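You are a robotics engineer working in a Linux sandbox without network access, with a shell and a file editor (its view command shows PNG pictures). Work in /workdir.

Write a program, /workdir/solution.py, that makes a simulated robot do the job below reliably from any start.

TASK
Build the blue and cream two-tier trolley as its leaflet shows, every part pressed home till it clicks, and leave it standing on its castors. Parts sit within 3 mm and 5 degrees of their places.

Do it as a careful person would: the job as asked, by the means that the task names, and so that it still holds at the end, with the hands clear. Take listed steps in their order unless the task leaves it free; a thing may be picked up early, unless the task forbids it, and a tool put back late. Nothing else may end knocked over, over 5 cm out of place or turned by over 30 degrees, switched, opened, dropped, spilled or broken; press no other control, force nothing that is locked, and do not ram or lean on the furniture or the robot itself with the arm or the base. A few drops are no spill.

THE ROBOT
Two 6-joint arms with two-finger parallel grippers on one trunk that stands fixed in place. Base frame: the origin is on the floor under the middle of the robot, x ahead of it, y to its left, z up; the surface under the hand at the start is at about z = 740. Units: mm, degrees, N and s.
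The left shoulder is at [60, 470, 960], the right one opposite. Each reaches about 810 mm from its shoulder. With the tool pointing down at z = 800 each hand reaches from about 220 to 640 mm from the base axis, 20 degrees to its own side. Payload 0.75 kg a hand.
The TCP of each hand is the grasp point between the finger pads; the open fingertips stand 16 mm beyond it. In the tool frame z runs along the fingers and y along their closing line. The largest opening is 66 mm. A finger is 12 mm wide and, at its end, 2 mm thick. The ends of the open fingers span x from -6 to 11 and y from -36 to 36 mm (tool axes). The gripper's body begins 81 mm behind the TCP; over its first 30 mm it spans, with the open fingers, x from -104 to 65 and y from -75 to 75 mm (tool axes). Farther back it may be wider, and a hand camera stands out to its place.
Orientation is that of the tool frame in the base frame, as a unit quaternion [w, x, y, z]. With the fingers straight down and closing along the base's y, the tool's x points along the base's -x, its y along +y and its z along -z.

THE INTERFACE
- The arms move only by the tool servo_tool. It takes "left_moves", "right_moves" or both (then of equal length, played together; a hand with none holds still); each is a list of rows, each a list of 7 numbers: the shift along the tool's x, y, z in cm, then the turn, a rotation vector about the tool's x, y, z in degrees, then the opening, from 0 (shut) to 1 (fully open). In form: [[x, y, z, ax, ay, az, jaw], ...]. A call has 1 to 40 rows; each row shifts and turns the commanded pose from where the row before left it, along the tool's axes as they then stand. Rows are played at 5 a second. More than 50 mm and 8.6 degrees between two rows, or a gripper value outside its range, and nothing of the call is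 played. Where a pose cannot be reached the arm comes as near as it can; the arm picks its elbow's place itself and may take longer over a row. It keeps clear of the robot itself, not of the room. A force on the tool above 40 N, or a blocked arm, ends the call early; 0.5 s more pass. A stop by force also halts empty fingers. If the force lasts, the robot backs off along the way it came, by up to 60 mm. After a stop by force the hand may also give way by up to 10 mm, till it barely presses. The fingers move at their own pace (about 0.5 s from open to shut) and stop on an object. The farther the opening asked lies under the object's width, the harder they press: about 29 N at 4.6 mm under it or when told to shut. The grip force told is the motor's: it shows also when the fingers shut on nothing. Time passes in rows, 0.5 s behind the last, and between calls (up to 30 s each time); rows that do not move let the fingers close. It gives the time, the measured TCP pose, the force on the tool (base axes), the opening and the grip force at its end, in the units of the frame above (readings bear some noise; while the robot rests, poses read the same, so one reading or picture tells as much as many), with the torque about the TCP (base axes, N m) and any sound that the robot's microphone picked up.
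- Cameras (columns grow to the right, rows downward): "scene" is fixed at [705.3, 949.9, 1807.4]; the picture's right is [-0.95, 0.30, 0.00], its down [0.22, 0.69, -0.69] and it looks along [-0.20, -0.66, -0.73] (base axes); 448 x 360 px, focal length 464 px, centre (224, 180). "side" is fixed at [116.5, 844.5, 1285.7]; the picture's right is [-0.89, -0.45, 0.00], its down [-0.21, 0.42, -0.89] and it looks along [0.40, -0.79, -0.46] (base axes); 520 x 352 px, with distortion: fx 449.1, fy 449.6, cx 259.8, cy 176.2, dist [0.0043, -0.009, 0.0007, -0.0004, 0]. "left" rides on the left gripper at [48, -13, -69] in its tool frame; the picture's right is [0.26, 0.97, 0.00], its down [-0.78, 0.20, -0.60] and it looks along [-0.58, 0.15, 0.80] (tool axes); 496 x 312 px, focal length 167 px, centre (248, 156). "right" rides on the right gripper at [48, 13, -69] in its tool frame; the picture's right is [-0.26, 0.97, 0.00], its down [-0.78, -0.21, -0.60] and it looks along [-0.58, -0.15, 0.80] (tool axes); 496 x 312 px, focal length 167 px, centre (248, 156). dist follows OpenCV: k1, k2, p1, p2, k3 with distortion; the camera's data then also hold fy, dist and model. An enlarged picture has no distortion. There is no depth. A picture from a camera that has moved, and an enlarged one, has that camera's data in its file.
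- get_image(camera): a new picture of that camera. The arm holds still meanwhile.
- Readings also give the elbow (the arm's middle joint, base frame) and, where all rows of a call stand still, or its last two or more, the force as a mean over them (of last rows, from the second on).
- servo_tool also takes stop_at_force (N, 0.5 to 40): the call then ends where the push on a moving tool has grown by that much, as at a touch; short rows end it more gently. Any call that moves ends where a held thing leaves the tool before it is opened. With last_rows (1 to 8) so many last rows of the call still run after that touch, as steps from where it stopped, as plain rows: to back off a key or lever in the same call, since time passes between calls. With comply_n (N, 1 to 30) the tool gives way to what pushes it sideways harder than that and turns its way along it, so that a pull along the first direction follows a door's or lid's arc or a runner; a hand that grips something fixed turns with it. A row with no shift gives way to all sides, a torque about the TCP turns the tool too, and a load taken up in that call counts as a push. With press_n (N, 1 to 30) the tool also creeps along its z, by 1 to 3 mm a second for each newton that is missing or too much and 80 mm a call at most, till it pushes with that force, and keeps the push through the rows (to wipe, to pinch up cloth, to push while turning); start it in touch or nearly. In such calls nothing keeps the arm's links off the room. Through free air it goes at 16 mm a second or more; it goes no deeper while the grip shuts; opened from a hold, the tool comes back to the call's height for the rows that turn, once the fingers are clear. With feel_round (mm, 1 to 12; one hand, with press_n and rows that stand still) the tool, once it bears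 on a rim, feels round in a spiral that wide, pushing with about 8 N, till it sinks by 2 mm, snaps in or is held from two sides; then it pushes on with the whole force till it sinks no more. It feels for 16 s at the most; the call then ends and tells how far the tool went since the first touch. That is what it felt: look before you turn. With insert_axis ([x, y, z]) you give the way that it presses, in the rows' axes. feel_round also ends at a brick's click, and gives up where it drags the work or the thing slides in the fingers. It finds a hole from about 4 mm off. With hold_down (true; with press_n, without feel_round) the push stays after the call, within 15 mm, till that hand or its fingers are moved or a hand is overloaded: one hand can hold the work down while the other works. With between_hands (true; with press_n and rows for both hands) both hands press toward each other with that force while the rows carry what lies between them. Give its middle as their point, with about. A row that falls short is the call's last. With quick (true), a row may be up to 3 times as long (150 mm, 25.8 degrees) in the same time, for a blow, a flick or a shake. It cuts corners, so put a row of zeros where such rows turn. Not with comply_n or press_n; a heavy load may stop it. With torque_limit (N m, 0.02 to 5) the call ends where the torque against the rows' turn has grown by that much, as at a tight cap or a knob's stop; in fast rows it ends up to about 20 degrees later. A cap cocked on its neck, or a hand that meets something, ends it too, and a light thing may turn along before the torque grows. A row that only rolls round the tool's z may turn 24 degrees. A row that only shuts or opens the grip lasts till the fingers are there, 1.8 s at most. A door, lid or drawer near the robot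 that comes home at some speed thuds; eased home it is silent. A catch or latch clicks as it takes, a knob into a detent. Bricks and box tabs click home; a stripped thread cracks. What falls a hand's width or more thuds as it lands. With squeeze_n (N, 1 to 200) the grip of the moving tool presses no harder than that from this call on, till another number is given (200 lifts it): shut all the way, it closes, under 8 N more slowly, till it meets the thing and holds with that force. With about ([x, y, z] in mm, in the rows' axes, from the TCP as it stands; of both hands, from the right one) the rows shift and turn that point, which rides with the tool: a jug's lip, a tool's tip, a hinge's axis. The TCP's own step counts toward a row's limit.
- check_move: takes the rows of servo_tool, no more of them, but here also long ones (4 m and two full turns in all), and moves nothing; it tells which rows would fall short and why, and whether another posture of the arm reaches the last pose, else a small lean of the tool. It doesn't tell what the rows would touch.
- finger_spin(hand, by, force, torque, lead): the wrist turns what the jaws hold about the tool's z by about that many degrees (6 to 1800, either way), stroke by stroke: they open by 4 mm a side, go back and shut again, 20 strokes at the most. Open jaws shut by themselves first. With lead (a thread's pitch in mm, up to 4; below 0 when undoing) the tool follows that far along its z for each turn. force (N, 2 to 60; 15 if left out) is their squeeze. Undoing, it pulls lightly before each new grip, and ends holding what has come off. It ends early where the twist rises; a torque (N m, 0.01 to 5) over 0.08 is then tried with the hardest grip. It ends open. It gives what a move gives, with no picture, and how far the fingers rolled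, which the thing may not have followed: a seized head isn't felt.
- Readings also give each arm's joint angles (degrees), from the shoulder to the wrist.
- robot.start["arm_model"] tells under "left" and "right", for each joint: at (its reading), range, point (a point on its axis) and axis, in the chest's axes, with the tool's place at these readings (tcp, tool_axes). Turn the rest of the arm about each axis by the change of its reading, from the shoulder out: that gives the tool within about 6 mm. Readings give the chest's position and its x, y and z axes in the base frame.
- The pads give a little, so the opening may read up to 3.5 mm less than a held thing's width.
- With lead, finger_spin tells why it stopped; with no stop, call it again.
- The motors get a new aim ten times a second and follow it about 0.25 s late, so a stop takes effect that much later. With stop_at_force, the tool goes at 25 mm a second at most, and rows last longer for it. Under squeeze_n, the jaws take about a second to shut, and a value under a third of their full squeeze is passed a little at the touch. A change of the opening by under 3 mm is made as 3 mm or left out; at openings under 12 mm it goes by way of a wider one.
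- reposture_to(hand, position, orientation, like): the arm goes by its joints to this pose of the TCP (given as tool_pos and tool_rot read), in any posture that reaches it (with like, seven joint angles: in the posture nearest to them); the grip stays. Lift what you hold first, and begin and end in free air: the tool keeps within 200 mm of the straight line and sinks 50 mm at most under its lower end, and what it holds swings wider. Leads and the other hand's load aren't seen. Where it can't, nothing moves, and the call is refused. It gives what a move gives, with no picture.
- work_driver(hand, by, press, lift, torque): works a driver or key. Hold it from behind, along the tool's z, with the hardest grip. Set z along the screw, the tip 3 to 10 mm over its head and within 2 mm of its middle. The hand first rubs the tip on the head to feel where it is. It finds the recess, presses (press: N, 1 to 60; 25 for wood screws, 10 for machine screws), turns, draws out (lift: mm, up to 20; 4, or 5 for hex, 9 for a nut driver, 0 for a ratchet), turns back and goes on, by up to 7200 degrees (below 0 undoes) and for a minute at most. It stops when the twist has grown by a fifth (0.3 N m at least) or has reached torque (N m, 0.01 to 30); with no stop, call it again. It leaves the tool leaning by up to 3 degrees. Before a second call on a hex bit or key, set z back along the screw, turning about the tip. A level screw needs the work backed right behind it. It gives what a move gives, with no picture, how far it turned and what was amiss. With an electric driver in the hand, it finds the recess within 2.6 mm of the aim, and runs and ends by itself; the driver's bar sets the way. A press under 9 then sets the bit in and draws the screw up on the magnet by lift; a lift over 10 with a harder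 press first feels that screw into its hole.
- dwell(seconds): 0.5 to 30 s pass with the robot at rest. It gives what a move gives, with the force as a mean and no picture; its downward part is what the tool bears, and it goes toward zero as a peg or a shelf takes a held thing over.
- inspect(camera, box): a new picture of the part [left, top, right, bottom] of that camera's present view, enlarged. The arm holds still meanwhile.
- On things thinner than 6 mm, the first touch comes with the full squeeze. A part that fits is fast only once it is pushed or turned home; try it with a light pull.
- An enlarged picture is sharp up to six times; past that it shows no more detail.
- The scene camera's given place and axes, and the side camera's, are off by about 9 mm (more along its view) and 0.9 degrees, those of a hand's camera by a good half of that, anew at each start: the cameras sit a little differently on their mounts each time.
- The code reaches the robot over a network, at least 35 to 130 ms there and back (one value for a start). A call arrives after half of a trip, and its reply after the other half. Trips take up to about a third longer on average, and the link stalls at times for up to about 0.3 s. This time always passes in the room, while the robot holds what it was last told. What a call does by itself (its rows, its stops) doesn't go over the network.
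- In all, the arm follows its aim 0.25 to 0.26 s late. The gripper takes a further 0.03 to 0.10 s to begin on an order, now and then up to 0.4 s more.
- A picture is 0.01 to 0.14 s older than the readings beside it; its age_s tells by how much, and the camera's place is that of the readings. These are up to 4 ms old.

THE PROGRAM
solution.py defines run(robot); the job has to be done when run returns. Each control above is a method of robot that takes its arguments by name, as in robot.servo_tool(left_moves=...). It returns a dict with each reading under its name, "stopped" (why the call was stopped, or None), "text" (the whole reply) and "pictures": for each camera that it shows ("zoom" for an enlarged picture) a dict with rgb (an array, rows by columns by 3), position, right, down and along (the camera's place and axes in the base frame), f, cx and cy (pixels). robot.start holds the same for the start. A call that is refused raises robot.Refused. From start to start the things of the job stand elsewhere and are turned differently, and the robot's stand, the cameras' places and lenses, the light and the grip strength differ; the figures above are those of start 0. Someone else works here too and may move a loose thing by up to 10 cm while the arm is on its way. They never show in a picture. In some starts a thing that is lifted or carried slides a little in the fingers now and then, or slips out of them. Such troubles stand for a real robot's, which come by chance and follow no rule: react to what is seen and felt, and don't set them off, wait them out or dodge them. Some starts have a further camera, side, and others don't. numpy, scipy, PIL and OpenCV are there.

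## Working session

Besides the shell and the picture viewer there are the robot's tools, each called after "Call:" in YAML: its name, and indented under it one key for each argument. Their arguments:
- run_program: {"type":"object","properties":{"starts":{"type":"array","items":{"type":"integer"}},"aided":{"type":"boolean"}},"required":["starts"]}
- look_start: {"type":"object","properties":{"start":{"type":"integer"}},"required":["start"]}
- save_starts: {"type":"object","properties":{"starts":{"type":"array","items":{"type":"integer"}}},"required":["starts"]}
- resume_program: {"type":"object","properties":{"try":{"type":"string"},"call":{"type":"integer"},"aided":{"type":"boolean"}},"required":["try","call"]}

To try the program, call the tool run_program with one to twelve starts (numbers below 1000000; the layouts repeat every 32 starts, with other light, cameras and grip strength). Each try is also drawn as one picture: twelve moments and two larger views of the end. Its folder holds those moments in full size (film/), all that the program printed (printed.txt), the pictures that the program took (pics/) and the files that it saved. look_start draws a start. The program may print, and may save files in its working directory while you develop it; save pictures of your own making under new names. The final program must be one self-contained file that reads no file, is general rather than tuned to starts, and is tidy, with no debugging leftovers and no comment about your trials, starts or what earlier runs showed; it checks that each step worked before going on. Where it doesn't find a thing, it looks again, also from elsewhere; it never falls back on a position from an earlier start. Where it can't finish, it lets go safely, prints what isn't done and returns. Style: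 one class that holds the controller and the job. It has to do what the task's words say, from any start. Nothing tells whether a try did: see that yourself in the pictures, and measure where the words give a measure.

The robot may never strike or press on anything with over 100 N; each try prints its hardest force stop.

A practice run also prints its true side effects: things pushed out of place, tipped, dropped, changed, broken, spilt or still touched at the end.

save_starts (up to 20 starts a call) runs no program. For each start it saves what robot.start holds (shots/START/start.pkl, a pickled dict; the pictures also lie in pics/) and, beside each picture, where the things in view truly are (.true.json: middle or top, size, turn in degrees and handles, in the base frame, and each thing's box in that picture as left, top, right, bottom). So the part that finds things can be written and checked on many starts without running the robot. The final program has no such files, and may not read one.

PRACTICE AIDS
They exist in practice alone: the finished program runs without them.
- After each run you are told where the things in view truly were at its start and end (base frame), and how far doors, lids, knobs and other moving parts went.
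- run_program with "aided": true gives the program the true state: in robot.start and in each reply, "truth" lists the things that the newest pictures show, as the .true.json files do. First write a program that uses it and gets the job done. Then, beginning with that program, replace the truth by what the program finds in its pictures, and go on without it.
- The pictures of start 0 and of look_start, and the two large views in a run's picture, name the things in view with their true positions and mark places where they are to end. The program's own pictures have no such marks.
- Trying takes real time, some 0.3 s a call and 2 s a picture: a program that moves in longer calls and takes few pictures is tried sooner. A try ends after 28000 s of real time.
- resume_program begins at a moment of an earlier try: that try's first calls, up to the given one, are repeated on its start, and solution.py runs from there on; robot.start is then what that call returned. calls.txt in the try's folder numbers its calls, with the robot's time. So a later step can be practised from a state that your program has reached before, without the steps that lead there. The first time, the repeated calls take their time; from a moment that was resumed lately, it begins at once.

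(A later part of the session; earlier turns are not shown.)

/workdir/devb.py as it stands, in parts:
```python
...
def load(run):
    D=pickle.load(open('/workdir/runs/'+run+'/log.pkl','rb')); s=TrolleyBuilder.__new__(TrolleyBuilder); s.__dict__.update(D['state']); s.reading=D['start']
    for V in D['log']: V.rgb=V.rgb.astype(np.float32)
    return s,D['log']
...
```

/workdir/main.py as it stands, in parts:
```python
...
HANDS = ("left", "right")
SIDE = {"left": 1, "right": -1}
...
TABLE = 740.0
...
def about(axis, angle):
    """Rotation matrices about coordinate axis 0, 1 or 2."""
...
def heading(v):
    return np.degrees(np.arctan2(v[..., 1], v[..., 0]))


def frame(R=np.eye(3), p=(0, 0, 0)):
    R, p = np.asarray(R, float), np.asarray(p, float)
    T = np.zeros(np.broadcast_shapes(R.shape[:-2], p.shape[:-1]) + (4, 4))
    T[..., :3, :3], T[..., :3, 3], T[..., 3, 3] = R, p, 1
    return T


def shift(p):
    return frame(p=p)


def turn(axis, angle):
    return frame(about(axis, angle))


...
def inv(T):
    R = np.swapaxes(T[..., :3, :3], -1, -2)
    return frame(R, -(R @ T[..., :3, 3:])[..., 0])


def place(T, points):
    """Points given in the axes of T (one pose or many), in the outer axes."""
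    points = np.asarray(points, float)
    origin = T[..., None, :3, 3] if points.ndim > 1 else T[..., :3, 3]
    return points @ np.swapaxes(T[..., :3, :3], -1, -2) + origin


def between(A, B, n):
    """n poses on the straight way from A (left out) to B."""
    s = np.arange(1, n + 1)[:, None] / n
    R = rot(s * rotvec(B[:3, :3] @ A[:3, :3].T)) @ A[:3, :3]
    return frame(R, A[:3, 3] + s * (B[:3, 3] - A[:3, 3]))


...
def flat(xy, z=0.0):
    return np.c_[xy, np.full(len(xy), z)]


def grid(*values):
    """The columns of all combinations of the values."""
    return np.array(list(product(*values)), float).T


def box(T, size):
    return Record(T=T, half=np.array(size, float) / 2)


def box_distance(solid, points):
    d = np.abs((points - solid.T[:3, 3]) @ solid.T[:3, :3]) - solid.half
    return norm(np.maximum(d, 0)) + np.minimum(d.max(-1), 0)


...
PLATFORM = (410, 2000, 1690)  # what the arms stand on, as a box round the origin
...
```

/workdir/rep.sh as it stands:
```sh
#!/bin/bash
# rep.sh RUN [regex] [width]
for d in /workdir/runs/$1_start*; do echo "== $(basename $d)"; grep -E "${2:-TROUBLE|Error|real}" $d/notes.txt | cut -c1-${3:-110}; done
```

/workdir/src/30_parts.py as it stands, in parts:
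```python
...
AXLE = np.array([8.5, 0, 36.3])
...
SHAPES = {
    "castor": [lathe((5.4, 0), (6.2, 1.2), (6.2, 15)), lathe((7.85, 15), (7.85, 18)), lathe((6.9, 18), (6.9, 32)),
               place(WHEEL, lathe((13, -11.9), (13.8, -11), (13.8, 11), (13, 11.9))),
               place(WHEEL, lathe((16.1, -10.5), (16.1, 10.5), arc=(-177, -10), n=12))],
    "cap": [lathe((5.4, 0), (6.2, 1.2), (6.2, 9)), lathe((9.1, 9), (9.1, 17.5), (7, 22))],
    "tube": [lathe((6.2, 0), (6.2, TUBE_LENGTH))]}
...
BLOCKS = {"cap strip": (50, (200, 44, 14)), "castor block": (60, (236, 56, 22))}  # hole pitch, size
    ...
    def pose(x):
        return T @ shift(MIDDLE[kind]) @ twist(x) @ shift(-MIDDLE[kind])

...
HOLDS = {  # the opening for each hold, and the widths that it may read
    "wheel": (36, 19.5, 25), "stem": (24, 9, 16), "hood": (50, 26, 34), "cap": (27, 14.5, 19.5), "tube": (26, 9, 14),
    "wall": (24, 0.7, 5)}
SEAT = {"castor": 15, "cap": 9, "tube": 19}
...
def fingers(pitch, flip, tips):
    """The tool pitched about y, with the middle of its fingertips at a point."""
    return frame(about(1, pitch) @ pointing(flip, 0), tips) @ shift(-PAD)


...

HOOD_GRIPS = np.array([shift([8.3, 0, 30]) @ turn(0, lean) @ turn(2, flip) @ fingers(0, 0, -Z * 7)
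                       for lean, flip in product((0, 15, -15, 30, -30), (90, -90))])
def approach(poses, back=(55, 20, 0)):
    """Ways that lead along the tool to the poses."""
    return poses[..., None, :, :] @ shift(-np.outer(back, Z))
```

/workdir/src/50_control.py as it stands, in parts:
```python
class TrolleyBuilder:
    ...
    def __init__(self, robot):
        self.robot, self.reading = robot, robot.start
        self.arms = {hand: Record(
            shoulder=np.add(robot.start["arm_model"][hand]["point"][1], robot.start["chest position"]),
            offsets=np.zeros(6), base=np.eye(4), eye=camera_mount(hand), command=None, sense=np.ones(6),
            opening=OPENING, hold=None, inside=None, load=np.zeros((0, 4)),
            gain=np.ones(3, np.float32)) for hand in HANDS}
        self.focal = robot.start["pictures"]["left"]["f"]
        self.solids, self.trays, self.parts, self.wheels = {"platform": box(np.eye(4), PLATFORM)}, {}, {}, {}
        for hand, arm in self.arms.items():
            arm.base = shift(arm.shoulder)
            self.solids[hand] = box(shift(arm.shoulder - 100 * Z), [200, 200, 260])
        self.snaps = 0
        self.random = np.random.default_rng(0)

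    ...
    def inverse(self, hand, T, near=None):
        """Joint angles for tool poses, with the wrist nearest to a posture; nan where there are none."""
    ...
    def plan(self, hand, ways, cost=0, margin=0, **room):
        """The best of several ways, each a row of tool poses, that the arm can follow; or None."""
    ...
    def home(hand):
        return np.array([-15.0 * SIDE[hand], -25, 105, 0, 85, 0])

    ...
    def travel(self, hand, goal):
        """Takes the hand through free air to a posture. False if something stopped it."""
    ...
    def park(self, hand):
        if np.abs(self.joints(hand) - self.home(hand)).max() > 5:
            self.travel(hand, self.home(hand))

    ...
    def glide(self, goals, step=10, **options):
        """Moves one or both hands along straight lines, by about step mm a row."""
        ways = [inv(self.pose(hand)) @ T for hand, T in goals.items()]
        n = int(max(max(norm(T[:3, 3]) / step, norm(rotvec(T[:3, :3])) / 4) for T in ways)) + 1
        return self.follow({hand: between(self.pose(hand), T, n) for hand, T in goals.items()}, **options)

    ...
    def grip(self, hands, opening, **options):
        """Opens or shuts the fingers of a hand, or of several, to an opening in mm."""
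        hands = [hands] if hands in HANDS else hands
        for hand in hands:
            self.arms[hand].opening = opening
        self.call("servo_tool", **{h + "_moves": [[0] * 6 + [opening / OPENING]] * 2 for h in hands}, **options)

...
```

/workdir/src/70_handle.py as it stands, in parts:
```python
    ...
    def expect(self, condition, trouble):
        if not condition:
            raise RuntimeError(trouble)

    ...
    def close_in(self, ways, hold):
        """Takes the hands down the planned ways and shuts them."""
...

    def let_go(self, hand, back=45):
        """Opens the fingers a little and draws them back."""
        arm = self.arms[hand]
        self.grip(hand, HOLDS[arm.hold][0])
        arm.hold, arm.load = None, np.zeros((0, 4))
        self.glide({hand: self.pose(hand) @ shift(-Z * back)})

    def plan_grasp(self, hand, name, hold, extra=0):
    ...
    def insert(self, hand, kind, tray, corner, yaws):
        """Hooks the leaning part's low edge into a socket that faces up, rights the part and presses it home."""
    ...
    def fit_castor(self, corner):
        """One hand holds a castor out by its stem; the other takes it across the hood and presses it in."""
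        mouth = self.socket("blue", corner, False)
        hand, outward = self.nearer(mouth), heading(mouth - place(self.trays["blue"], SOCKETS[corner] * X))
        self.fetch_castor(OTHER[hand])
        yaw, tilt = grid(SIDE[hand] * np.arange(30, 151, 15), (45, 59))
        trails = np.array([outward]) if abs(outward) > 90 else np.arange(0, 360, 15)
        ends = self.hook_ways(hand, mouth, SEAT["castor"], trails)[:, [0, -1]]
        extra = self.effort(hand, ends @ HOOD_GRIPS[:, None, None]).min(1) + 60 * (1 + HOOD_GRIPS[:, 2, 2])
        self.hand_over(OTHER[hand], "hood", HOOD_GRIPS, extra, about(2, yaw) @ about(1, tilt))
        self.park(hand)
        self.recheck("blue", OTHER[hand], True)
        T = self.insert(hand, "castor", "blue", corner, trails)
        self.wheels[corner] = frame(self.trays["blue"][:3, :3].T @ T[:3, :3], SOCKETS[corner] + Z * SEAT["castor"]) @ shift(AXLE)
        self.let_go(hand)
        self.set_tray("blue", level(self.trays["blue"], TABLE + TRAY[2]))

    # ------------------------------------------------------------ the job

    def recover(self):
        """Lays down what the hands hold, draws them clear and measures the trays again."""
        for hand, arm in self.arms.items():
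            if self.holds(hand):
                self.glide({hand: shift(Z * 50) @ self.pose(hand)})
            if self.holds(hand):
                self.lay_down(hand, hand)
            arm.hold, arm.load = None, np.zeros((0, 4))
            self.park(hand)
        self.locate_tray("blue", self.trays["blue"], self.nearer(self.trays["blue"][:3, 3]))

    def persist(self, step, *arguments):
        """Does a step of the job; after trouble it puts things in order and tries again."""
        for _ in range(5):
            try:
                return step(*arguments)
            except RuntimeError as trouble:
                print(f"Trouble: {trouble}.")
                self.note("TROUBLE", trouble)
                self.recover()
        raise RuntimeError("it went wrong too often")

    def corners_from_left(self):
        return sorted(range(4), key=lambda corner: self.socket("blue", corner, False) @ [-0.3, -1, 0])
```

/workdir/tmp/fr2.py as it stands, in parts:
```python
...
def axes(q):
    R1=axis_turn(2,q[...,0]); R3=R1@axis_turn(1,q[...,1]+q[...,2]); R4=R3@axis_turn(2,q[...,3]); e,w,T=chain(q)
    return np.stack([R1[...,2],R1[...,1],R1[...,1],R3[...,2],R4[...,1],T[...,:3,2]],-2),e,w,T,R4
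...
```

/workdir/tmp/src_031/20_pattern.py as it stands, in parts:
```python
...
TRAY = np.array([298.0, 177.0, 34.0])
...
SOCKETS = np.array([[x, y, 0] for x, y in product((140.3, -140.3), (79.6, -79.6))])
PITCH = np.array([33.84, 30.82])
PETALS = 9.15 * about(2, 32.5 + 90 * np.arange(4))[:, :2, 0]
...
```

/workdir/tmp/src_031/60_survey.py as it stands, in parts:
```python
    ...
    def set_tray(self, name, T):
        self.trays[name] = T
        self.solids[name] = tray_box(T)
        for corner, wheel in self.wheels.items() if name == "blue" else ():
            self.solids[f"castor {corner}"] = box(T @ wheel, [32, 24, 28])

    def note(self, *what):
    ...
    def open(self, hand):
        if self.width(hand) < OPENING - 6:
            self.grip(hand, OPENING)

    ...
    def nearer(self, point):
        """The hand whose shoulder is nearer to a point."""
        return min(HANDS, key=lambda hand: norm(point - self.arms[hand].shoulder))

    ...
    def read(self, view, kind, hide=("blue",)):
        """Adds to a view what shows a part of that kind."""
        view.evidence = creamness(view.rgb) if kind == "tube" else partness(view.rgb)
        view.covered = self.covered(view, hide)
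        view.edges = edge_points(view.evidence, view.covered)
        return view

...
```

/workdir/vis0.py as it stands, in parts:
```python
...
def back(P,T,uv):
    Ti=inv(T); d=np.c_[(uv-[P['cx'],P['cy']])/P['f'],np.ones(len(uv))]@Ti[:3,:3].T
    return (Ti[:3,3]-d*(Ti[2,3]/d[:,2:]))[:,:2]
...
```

Call:
run_program:
  starts: [0,13]

```text
start 0: the program ran to its end; ended at 478 s after 348 calls; force stops 0; side effects: none; picture: runs/041_start0/film.png
truly, at the start (base frame, mm): blue trolley tray middle [500.0, 10.0, 757.0], turned -90.0 degrees; blue castor middle [653.0, 357.0, 749.0], turned -80.0 degrees; blue castor middle [557.0, 454.0, 749.0], turned -161.0 degrees; blue castor middle [470.0, 187.0, 749.0], turned -168.0 degrees; blue castor middle [366.0, 138.0, 749.0], turned -135.0 degrees; cream tube middle [520.0, 388.0, 762.0], turned -90.0 degrees; cream tube middle [520.0, 343.0, 762.0], turned -90.0 degrees; cream tube middle [520.0, 298.0, 762.0], turned -90.0 degrees; cream tube middle [520.0, 253.0, 762.0], turned -90.0 degrees; cream trolley tray middle [480.0, -361.0, 757.0], turned -6.0 degrees; blue end cap middle [575.0, 190.0, 749.0], turned 80.0 degrees; blue end cap middle [374.0, 17.0, 749.0], turned -43.0 degrees; blue end cap middle [395.0, -175.0, 749.0], turned 48.0 degrees; blue end cap middle [269.0, -2.0, 749.0], turned 119.0 degrees; fourth blue castor swivel middle [382.0, 154.0, 755.0], turned to 0.3 degrees (shut 0.0, open 360.0); fourth blue castor wheel middle [386.0, 158.0, 756.0], turned to -2.8 degrees (shut 0.0, open 360.0)
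truly, at the end (base frame, mm): blue trolley tray middle [483.0, 5.0, 757.0], turned -91.0 degrees; blue castor middle [402.0, -134.0, 768.0], turned 43.0 degrees; blue castor middle [561.0, -136.0, 768.0], turned -19.0 degrees; blue castor middle [406.0, 146.0, 768.0], turned 21.0 degrees; blue castor middle [565.0, 144.0, 768.0], turned -65.0 degrees; cream tube middle [520.0, 388.0, 762.0], turned -90.0 degrees; cream tube middle [520.0, 343.0, 762.0], turned -90.0 degrees; cream tube middle [520.0, 298.0, 762.0], turned -90.0 degrees; cream tube middle [520.0, 253.0, 762.0], turned -90.0 degrees; cream trolley tray middle [480.0, -361.0, 757.0], turned -6.0 degrees; blue end cap middle [575.0, 190.0, 749.0], turned 80.0 degrees; blue end cap middle [374.0, 17.0, 749.0], turned -43.0 degrees; blue end cap middle [395.0, -175.0, 749.0], turned 48.0 degrees; blue end cap middle [269.0, -2.0, 749.0], turned 119.0 degrees; first blue castor wheel middle [393.0, -133.0, 796.0], turned to 5.0 degrees (shut 0.0, open 360.0); first blue castor swivel middle [395.0, -133.0, 790.0], turned to -44.3 degrees (shut 0.0, open 360.0)
truly, parts that move: fourth blue castor swivel turns from 0 (shut) to 360 (open) degrees: 0.3 at the start, -10.3 to 0.3 on the way, -10.1 at the end; fourth blue castor wheel turns from 0 (shut) to 360 (open) degrees: -2.8 at the start, -2.8 to -1.9 on the way, -2.1 at the end; third blue castor swivel turns from 0 (shut) to 360 (open) degrees: 0.3 at the start, -28.8 to 0.3 on the way, -22 at the end; third blue castor wheel turns from 0 (shut) to 360 (open) degrees: -1.9 at the start, -85.1 to -1.9 on the way, -12.3 at the end; second blue castor swivel turns from 0 (shut) to 360 (open) degrees: 0.3 at the start, 0.3 to 5.6 on the way, 5.5 at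 the end; second blue castor wheel turns from 0 (shut) to 360 (open) degrees: -1.9 at the start, -1.9 to -1.6 on the way, -1.8 at the end; first blue castor wheel turns from 0 (shut) to 360 (open) degrees: -3.5 at the start, -90.4 to 5 on the way, 5 at the end; first blue castor swivel turns from 0 (shut) to 360 (open) degrees: 0 at the start, -48.4 to 0 on the way, -44.3 at the end

start 13: the program ran to its end; ended at 459 s after 327 calls; force stops 0; side effects: none; picture: runs/041_start13/film.png
truly, at the start (base frame, mm): blue trolley tray middle [450.0, 10.0, 757.0], turned -90.0 degrees; blue castor middle [496.0, 458.0, 749.0], turned 63.0 degrees; blue castor middle [334.0, -38.0, 752.0], turned 37.0 degrees; blue castor middle [335.0, 145.0, 749.0], turned -123.0 degrees; blue castor middle [374.0, 290.0, 749.0], turned -78.0 degrees; cream tube middle [516.0, 397.0, 762.0], turned -82.0 degrees; cream tube middle [522.0, 352.0, 762.0], turned -82.0 degrees; cream tube middle [528.0, 308.0, 762.0], turned -82.0 degrees; cream tube middle [535.0, 263.0, 762.0], turned -82.0 degrees; cream trolley tray middle [420.0, -331.0, 757.0], turned 7.0 degrees; blue end cap middle [343.0, -119.0, 749.0], turned 108.0 degrees; blue end cap middle [329.0, -165.0, 749.0], turned 62.0 degrees; blue end cap middle [560.0, -166.0, 749.0], turned 4.0 degrees; blue end cap middle [486.0, 197.0, 749.0], turned 51.0 degrees; second blue castor wheel middle [343.0, -65.0, 752.0], turned to -3.4 degrees (shut 0.0, open 360.0); second blue castor swivel middle [341.0, -59.0, 752.0], turned to -0.9 degrees (shut 0.0, open 360.0)
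truly, at the end (base frame, mm): blue trolley tray middle [440.0, 13.0, 757.0], turned -90.0 degrees; blue castor middle [359.0, -127.0, 768.0], turned -1.0 degrees; blue castor middle [520.0, 153.0, 768.0], turned -102.0 degrees; blue castor middle [361.0, 153.0, 768.0], turned -14.0 degrees; blue castor middle [518.0, -127.0, 768.0], turned 60.0 degrees; cream tube middle [516.0, 397.0, 762.0], turned -82.0 degrees; cream tube middle [522.0, 352.0, 762.0], turned -82.0 degrees; cream tube middle [528.0, 308.0, 762.0], turned -82.0 degrees; cream tube middle [535.0, 263.0, 762.0], turned -82.0 degrees; cream trolley tray middle [420.0, -331.0, 757.0], turned 7.0 degrees; blue end cap middle [336.0, -119.0, 749.0], turned 94.0 degrees; blue end cap middle [329.0, -165.0, 749.0], turned 62.0 degrees; blue end cap middle [560.0, -166.0, 749.0], turned 4.0 degrees; blue end cap middle [486.0, 197.0, 749.0], turned 51.0 degrees; first blue castor wheel middle [351.0, -127.0, 796.0], turned to -3.1 degrees (shut 0.0, open 360.0); first blue castor swivel middle [353.0, -127.0, 790.0], turned to 1.8 degrees (shut 0.0, open 360.0)
truly, parts that move: second blue castor wheel turns from 0 (shut) to 360 (open) degrees: -3.4 at the start, -4.3 to 3.4 on the way, 3.3 at the end; second blue castor swivel turns from 0 (shut) to 360 (open) degrees: -0.9 at the start, -0.9 to 88.1 on the way, 87.6 at the end; third blue castor swivel turns from 0 (shut) to 360 (open) degrees: 0.3 at the start, 0.3 to 13.6 on the way, 13.3 at the end; third blue castor wheel turns from 0 (shut) to 360 (open) degrees: -1.9 at the start, -1.9 to -0.6 on the way, -0.7 at the end; fourth blue castor swivel turns from 0 (shut) to 360 (open) degrees: 0.3 at the start, -5.8 to 0.3 on the way, -2.5 at the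 end; fourth blue castor wheel turns from 0 (shut) to 360 (open) degrees: -2.8 at the start, -2.8 to -2.2 on the way, -2.2 at the end; first blue castor wheel turns from 0 (shut) to 360 (open) degrees: -3.5 at the start, -3.5 to -3.1 on the way, -3.1 at the end; first blue castor swivel turns from 0 (shut) to 360 (open) degrees: 0 at the start, 0 to 1.9 on the way, 1.8 at the end
```

```bash
cd /workdir; ./rep.sh 041 "TROUBLE|hooked|Error|MARK|real|push"
```

```text
== 041_start0
[106 t117 v33] MARK survey
[146 t182 v38] hooked [ -6.4    2.04 -12.52] 30.8
[148 t184 v38] push 9 [0, 0] [-0.77  0.38  1.23] [0.4, 0.3, 11.0]
[149 t185 v38] push 16 [0, 0] [-1.43  1.05  0.5 ] [2.8, -0.4, 15.1]
[152 t189 v38] MARK castor
[218 t287 v47] hooked [-2.67  4.98 -9.76] 30.0
[220 t289 v47] push 9 [0, 0] [-2.02  0.99 -1.18] [-1.5, 2.1, 7.9]
[223 t293 v47] MARK castor
[264 t356 v52] hooked [ -5.24  -5.17 -13.42] 29.8
[266 t358 v52] push 9 [0, 0] [-1.22 -0.79 -1.15] [5.4, 3.3, 9.3]
[267 t359 v52] push 16 [0, 0] [-1.79 -1.93 -2.03] [6.8, 4.8, 13.4]
[270 t363 v52] MARK castor
[342 t471 v61] hooked [-6.34 -5.85 -9.44] 30.0
[344 t473 v61] push 9 [0, 0] [-0.65 -0.94  0.07] [1.6, 1.3, 14.8]
[345 t474 v61] push 16 [0, 0] [-0.59 -0.64 -1.14] [1.9, 2.3, 15.8]
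[348 t478 v61] MARK castor
[348 t478 v61] real 192 s cpu 15 s
== 041_start13
[111 t127 v33] MARK survey
[182 t234 v42] hooked [ -3.49   4.86 -10.23] 29.4
[184 t236 v42] push 9 [0, 0] [-0.94  0.76  0.19] [4.3, -1.7, 12.6]
[185 t238 v42] push 16 [0, 0] [-0.57  0.84 -0.99] [5.0, -3.5, 15.9]
[188 t242 v42] MARK castor
[232 t310 v47] hooked [ -3.73   5.22 -10.11] 29.8
[234 t312 v47] push 9 [0, 0] [-0.4   0.72  0.09] [1.4, -1.7, 13.5]
[235 t313 v47] push 16 [0, 0] [-0.3   0.93 -0.71] [0.7, -0.4, 14.1]
[238 t317 v47] MARK castor
[276 t379 v52] hooked [ -5.36  -4.04 -12.2 ] 30.0
[278 t381 v52] push 9 [0, 0] [-0.25 -0.23  0.04] [4.2, 3.3, 11.3]
[279 t383 v52] push 16 [0, 0] [-0.77  0.11 -1.36] [-0.6, -1.8, 13.3]
[282 t387 v52] MARK castor
[321 t452 v57] hooked [-3.54 -4.1  -9.94] 29.0
[323 t454 v57] push 9 [0, 0] [-0.76 -0.18  0.17] [1.4, 1.6, 12.7]
[324 t455 v57] push 16 [0, 0] [-1.05 -0.   -0.61] [-1.0, -1.1, 12.9]
[327 t459 v57] MARK castor
[327 t459 v57] real 187 s cpu 14 s
```

```bash
cd /workdir; python3 - <<'E'
p='src/30_parts.py'; s=open(p).read()
s=s.replace('''HOOD_GRIPS =''','''def wall_grips(x, y, pitch, flip):
    """Tool poses, in a tray's axes, that pinch the wall at (x, y) from the open side."""
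    return frame(about(2, np.where(np.abs(y) < WALLS[1], 90, 0)), np.stack([x, y, 0 * x], -1)) @ fingers(pitch, flip, Z * 12)


HOOD_GRIPS =''')
open(p,'w').write(s)
p='src/20_pattern.py'; s=open(p).read()
s=s.replace('''PITCH = np''','''WALLS = np.array([147.8, 87.3])
CASTOR_HEIGHT = 35.1
PITCH = np''',1)
open(p,'w').write(s)
p='src/50_control.py'; s=open(p).read()
s=s.replace('''self.parts, self.wheels = {"platform": box(np.eye(4), PLATFORM)}, {}, {}, {}''','''self.parts = {"platform": box(np.eye(4), PLATFORM)}, {}, {}
        self.fitted = {kind: set() for kind in SHAPES}''')
open(p,'w').write(s)
p='src/60_survey.py'; s=open(p).read()
s=s.replace('''        for corner, wheel in self.wheels.items() if name == "blue" else ():
            self.solids[f"castor {corner}"] = box(T @ wheel, [32, 24, 28])
''','''        if name == "blue":
            for corner in self.fitted["castor"]:
                self.solids[f"castor {corner}"] = box(T @ shift(SOCKETS[corner] - Z * 18), [44, 44, 35])
            for corner in self.fitted["tube"]:
                self.solids[f"tube {corner}"] = box(T @ shift(SOCKETS[corner] + Z * 105), [16, 16, 182])
''')
open(p,'w').write(s)
p='src/70_handle.py'; s=open(p).read()
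a=s.index('        T = self.insert(hand, "castor"'); b=s.index('    # ------------------------------------------------------------ the job')
s=s[:a]+'''        self.insert(hand, "castor", "blue", corner, trails)
        self.fitted["castor"].add(corner)
        self.let_go(hand)
        self.set_tray("blue", self.trays["blue"])

    # ------------------------------------------------------------ turning the tray over

    def own_solids(self):
        return [name for name in self.solids if name.split()[0] in ("blue", "castor", "tube") and name not in BLOCKS]

    def choose_site(self):
        """Where the trolley is to stand: within reach of both hands and clear of the other things."""
        x, y = grid(range(400, 561, 5), range(-160, 101, 10))
        sites = frame(about(2, 90), np.c_[x, y, 0 * x + TABLE + CASTOR_HEIGHT])
        outline = place(sites, flat(grid(np.linspace(-149, 149, 9), np.linspace(-88, 88, 5)).T, -CASTOR_HEIGHT + 5))
        cost = x / 2 + np.abs(y) / 4
        for name, solid in self.solids.items():
            if name not in self.own_solids() and not (name in self.parts and self.parts[name].kind != "tube"):
                gap = box_distance(solid, outline).min(1)
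                cost += 10 * np.maximum(32 - gap, 0) + (name not in BLOCKS) * np.maximum(100 - gap, 0) ** 2 / 250
        self.note("site", sites[cost.argmin(), :3, 3], cost.min())
        return sites[cost.argmin()]

    def move_tray(self, poses, grips):
        """Takes the tray through poses with the hands that hold it; grips are their poses in its axes."""
        self.expect(self.follow({hand: poses @ grip for hand, grip in grips.items()})
                    and all(map(self.holds, grips)), "the tray slipped or met something")

    def raise_tray(self):
        """Lifts the near castors until the tray stands on its far rim."""
        for hand in HANDS:
            self.park(hand)
        self.recheck("blue", self.nearer(self.trays["blue"][:3, 3]), True)
        tray, hinge = self.trays["blue"], shift([0, TRAY[1] / 2, TRAY[2]])
        edge = place(tray, hinge[:3, 3])
        drawn = frame(about(2, 90) @ about(0, 180), [min(500, edge[0] - 25), edge[1], TABLE])
        bases = np.r_[[tray @ hinge], between(tray @ hinge, drawn, 15), [drawn] * 8]
        poses = bases @ turn(0, 3.0 * np.arange(len(bases))) @ inv(hinge)
        ways, paths = [], {}
        for hand in HANDS:
            axles = place(poses, [SOCKETS[0, 0] * SIDE[hand], -SOCKETS[0, 1] - AXLE[0], SEAT["castor"] - AXLE[2]])
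            axles[16:, 2] -= 1.5
            pitch, flip = grid(range(-55, 1, 5), (0, 180))
            path = (frame(about(2, heading(bases[:, :3, 1])), axles) @ turn(1, pitch)[:, None]
                    @ fingers(0, flip, -10 * Z)[:, None])
            way = self.plan(hand, np.concatenate([approach(path[:, 0], (60, 25)), path[:, [8, 15, -1, 0]]], 1),
                            pitch ** 2 / 150, opening=HOLDS["wheel"][0], ignore=self.own_solids() + ["arm"])
            self.expect(way, "the tray's castors can't be reached")
            self.note("raise", pitch[way.index], way.cost, way.q[-2])
            self.grip(hand, HOLDS["wheel"][0])
            self.expect(self.travel(hand, way.q[0]), "the arm met something")
            ways.append(way)
            paths[hand] = path[way.index, 1:]
        self.close_in(ways, "wheel")
        self.expect(self.follow(paths) and all(map(self.holds, HANDS)), "the tray slipped or met something")
        self.set_tray("blue", poses[-1])

    def set_tray_upright(self):
        """Pinches the standing tray's short walls, one hand after the other, and sets it on its castors."""
        tray, site = self.trays["blue"], self.site
        poses = between(tray, site, 28)
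        outline = grid((-149, 149), (-102, 102), (-CASTOR_HEIGHT, TRAY[2])).T
        poses[:, 2, 3] += TABLE + 22 - place(poses, outline)[..., 2].min(1)
        poses = np.r_[between(tray, poses[0], 3), poses[1:], between(poses[-1], shift(-Z) @ site, 5)]
        grips = {}
        for hand in HANDS:
            if self.arms[hand].hold:
                self.let_go(hand, 60)
            y, pitch, flip = grid((-35, -45, -55), range(-15, 16, 5), (0, 180))
            options = wall_grips(0 * y + WALLS[0] * SIDE[hand], y, pitch, flip)
            ways = np.concatenate([approach(tray @ options, (70, 0)), poses[2::3] @ options[:, None]], 1)
            way = self.plan(hand, ways, np.abs(pitch) / 3, opening=HOLDS["wall"][0], ignore=self.own_solids() + ["arm"])
            self.expect(way, "the tray's walls can't be reached")
            self.note("pinch", y[way.index], pitch[way.index], way.cost, way.q[1], way.q[-1])
            way.poses = way.poses[:2]
            self.expect(self.travel(hand, way.q[0]), "the arm met something")
            self.grip(hand, HOLDS["wall"][0])
            self.picture(hand)
            self.close_in([way], "wall")
            grips[hand] = inv(tray) @ self.pose(hand)
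        self.move_tray(poses, grips)
        self.picture("left")
        self.set_tray("blue", site)
        self.let_go(HANDS)

'''+s[b:]
s=s.replace('''    def let_go(self, hand, back=45):
        """Opens the fingers a little and draws them back."""
        arm = self.arms[hand]
        self.grip(hand, HOLDS[arm.hold][0])
        arm.hold, arm.load = None, np.zeros((0, 4))
        self.glide({hand: self.pose(hand) @ shift(-Z * back)})
''','''    def let_go(self, hands, back=45):
        """Opens the fingers of a hand, or of both, a little and draws them back."""
        hands = [hands] if hands in HANDS else hands
        self.grip(hands, HOLDS[self.arms[hands[0]].hold][0])
        for hand in hands:
            self.arms[hand].hold, self.arms[hand].load = None, np.zeros((0, 4))
        self.glide({hand: self.pose(hand) @ shift(-Z * back) for hand in hands})
''')
open(p,'w').write(s)
E
./mk.sh; cat > tmp/off.py <<'E'
# offline planning check with an ideal fake robot
import sys; sys.path.insert(0,'/workdir')
from devb import *
class Fake(TrolleyBuilder):
    def __init__(s,run,n):
        st=pickle.load(open('/workdir/shots/0/start.pkl','rb'))
        class R: start=st
        super().__init__(R)
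        import glob
        s.__dict__.update(pickle.load(open(glob.glob('/workdir/runs/%s/state_*_%d.pkl'%(run,n))[0],'rb')))
        s.q={h:s.home(h) for h in HANDS}; s.reading={'t':0}
    def note(s,*a): print(*[round(float(x),2) if isinstance(x,(float,np.floating)) else x for x in a])
    def joints(s,h): return s.q[h]
    def width(s,h): a=s.arms[h]; return a.opening or (np.mean(HOLDS[a.hold][1:]) if a.hold else 0)
    def swing(s,h,q): s.q[h]=q; return True
    def call(s,*a,**k): return True
    def follow(s,paths,*a,**k):
        for h,P in paths.items():
            for T in P:
                q=s.inverse(h,T); s.expect(not np.isnan(q).any(),'out of reach')
                if np.abs(q-s.q[h]).max()>25: print('JUMP',h,s.q[h],q)
                s.q[h]=q
        return True
    def settle(s,h,T,*a,**k): return s.glide({h:T})
    def recheck(s,*a,**k): pass
    def picture(s,*a,**k): pass
if __name__=='__main__':
  for run,n,d in (('041_start0',348,(0,0)),('041_start13',327,(0,0)),('041_start0',348,(50,50)),('041_start0',348,(50,-150))):
    s=Fake(run,n); s.fitted['castor']={0,1,2,3}
    for k,v in s.solids.items():
        if k not in('platform','left','right'): v.T=shift([*d,0])@v.T
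    s.set_tray('blue',shift([*d,0])@s.trays['blue']); print('==',run,d,s.trays['blue'][:3,3])
    s.site=s.choose_site()
    try: s.raise_tray(); s.set_tray_upright()
    except RuntimeError as e: print('FAIL',e)
E
python3 tmp/off.py
```

```text
== 041_start0 (0, 0) [499.2   13.69 774.  ]
site [475.  -10.  775.1] 243.99
raise -5.0 3.68 [-36.57  35.9   61.78   0.7   81.62 -40.78]
raise -10.0 5.72 [ 42.22  36.47  61.27 -10.1   77.17  45.6 ]
took wheel [np.float64(22.25), np.float64(22.25)]
FAIL the tray's walls can't be reached
== 041_start13 (0, 0) [441.21  14.79 774.  ]
site [410.    0.  775.1] 210.18
raise -5.0 4.02 [-36.72  35.36  62.65   2.67  78.11 -43.19]
raise -10.0 5.19 [40.9  36.59 60.72 -5.27 73.85 34.95]
took wheel [np.float64(22.25), np.float64(22.25)]
FAIL the tray's walls can't be reached
== 041_start0 (50, 50) [549.2   63.69 774.  ]
site [525.   10.  775.1] 270.9
raise 0.0 3.22 [-30.86  32.71  67.22  -2.39  83.32 -34.57]
raise -20.0 9.86 [ 48.74  39.21  58.06 -18.91  72.01  54.56]
took wheel [np.float64(22.25), np.float64(22.25)]
FAIL the tray's walls can't be reached
== 041_start0 (50, -150) [ 549.2  -136.31  774.  ]
site [ 525.  -160.   775.1] 306.49
raise -35.0 22.25 [-55.72  47.33  48.49  28.96  69.85 112.53]
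raise 0.0 2.86 [25.42 25.46 79.51 -3.37 77.44 27.42]
took wheel [np.float64(22.25), np.float64(22.25)]
FAIL the tray's walls can't be reached
```

```bash
cd /workdir && ls && wc -l src/*.py
```

```text
__pycache__
core.py
core3.py
dev.py
devb.py
main.py
mk.sh
mont.py
pics
rep.sh
runs
shots
show.py
sil.py
solution.py
src
start0
tmp
truth.py
vis0.py
  237 src/10_math.py
  125 src/20_pattern.py
  234 src/30_parts.py
  337 src/50_control.py
  342 src/60_survey.py
  351 src/70_handle.py
    3 src/90_run.py
 1629 total
```

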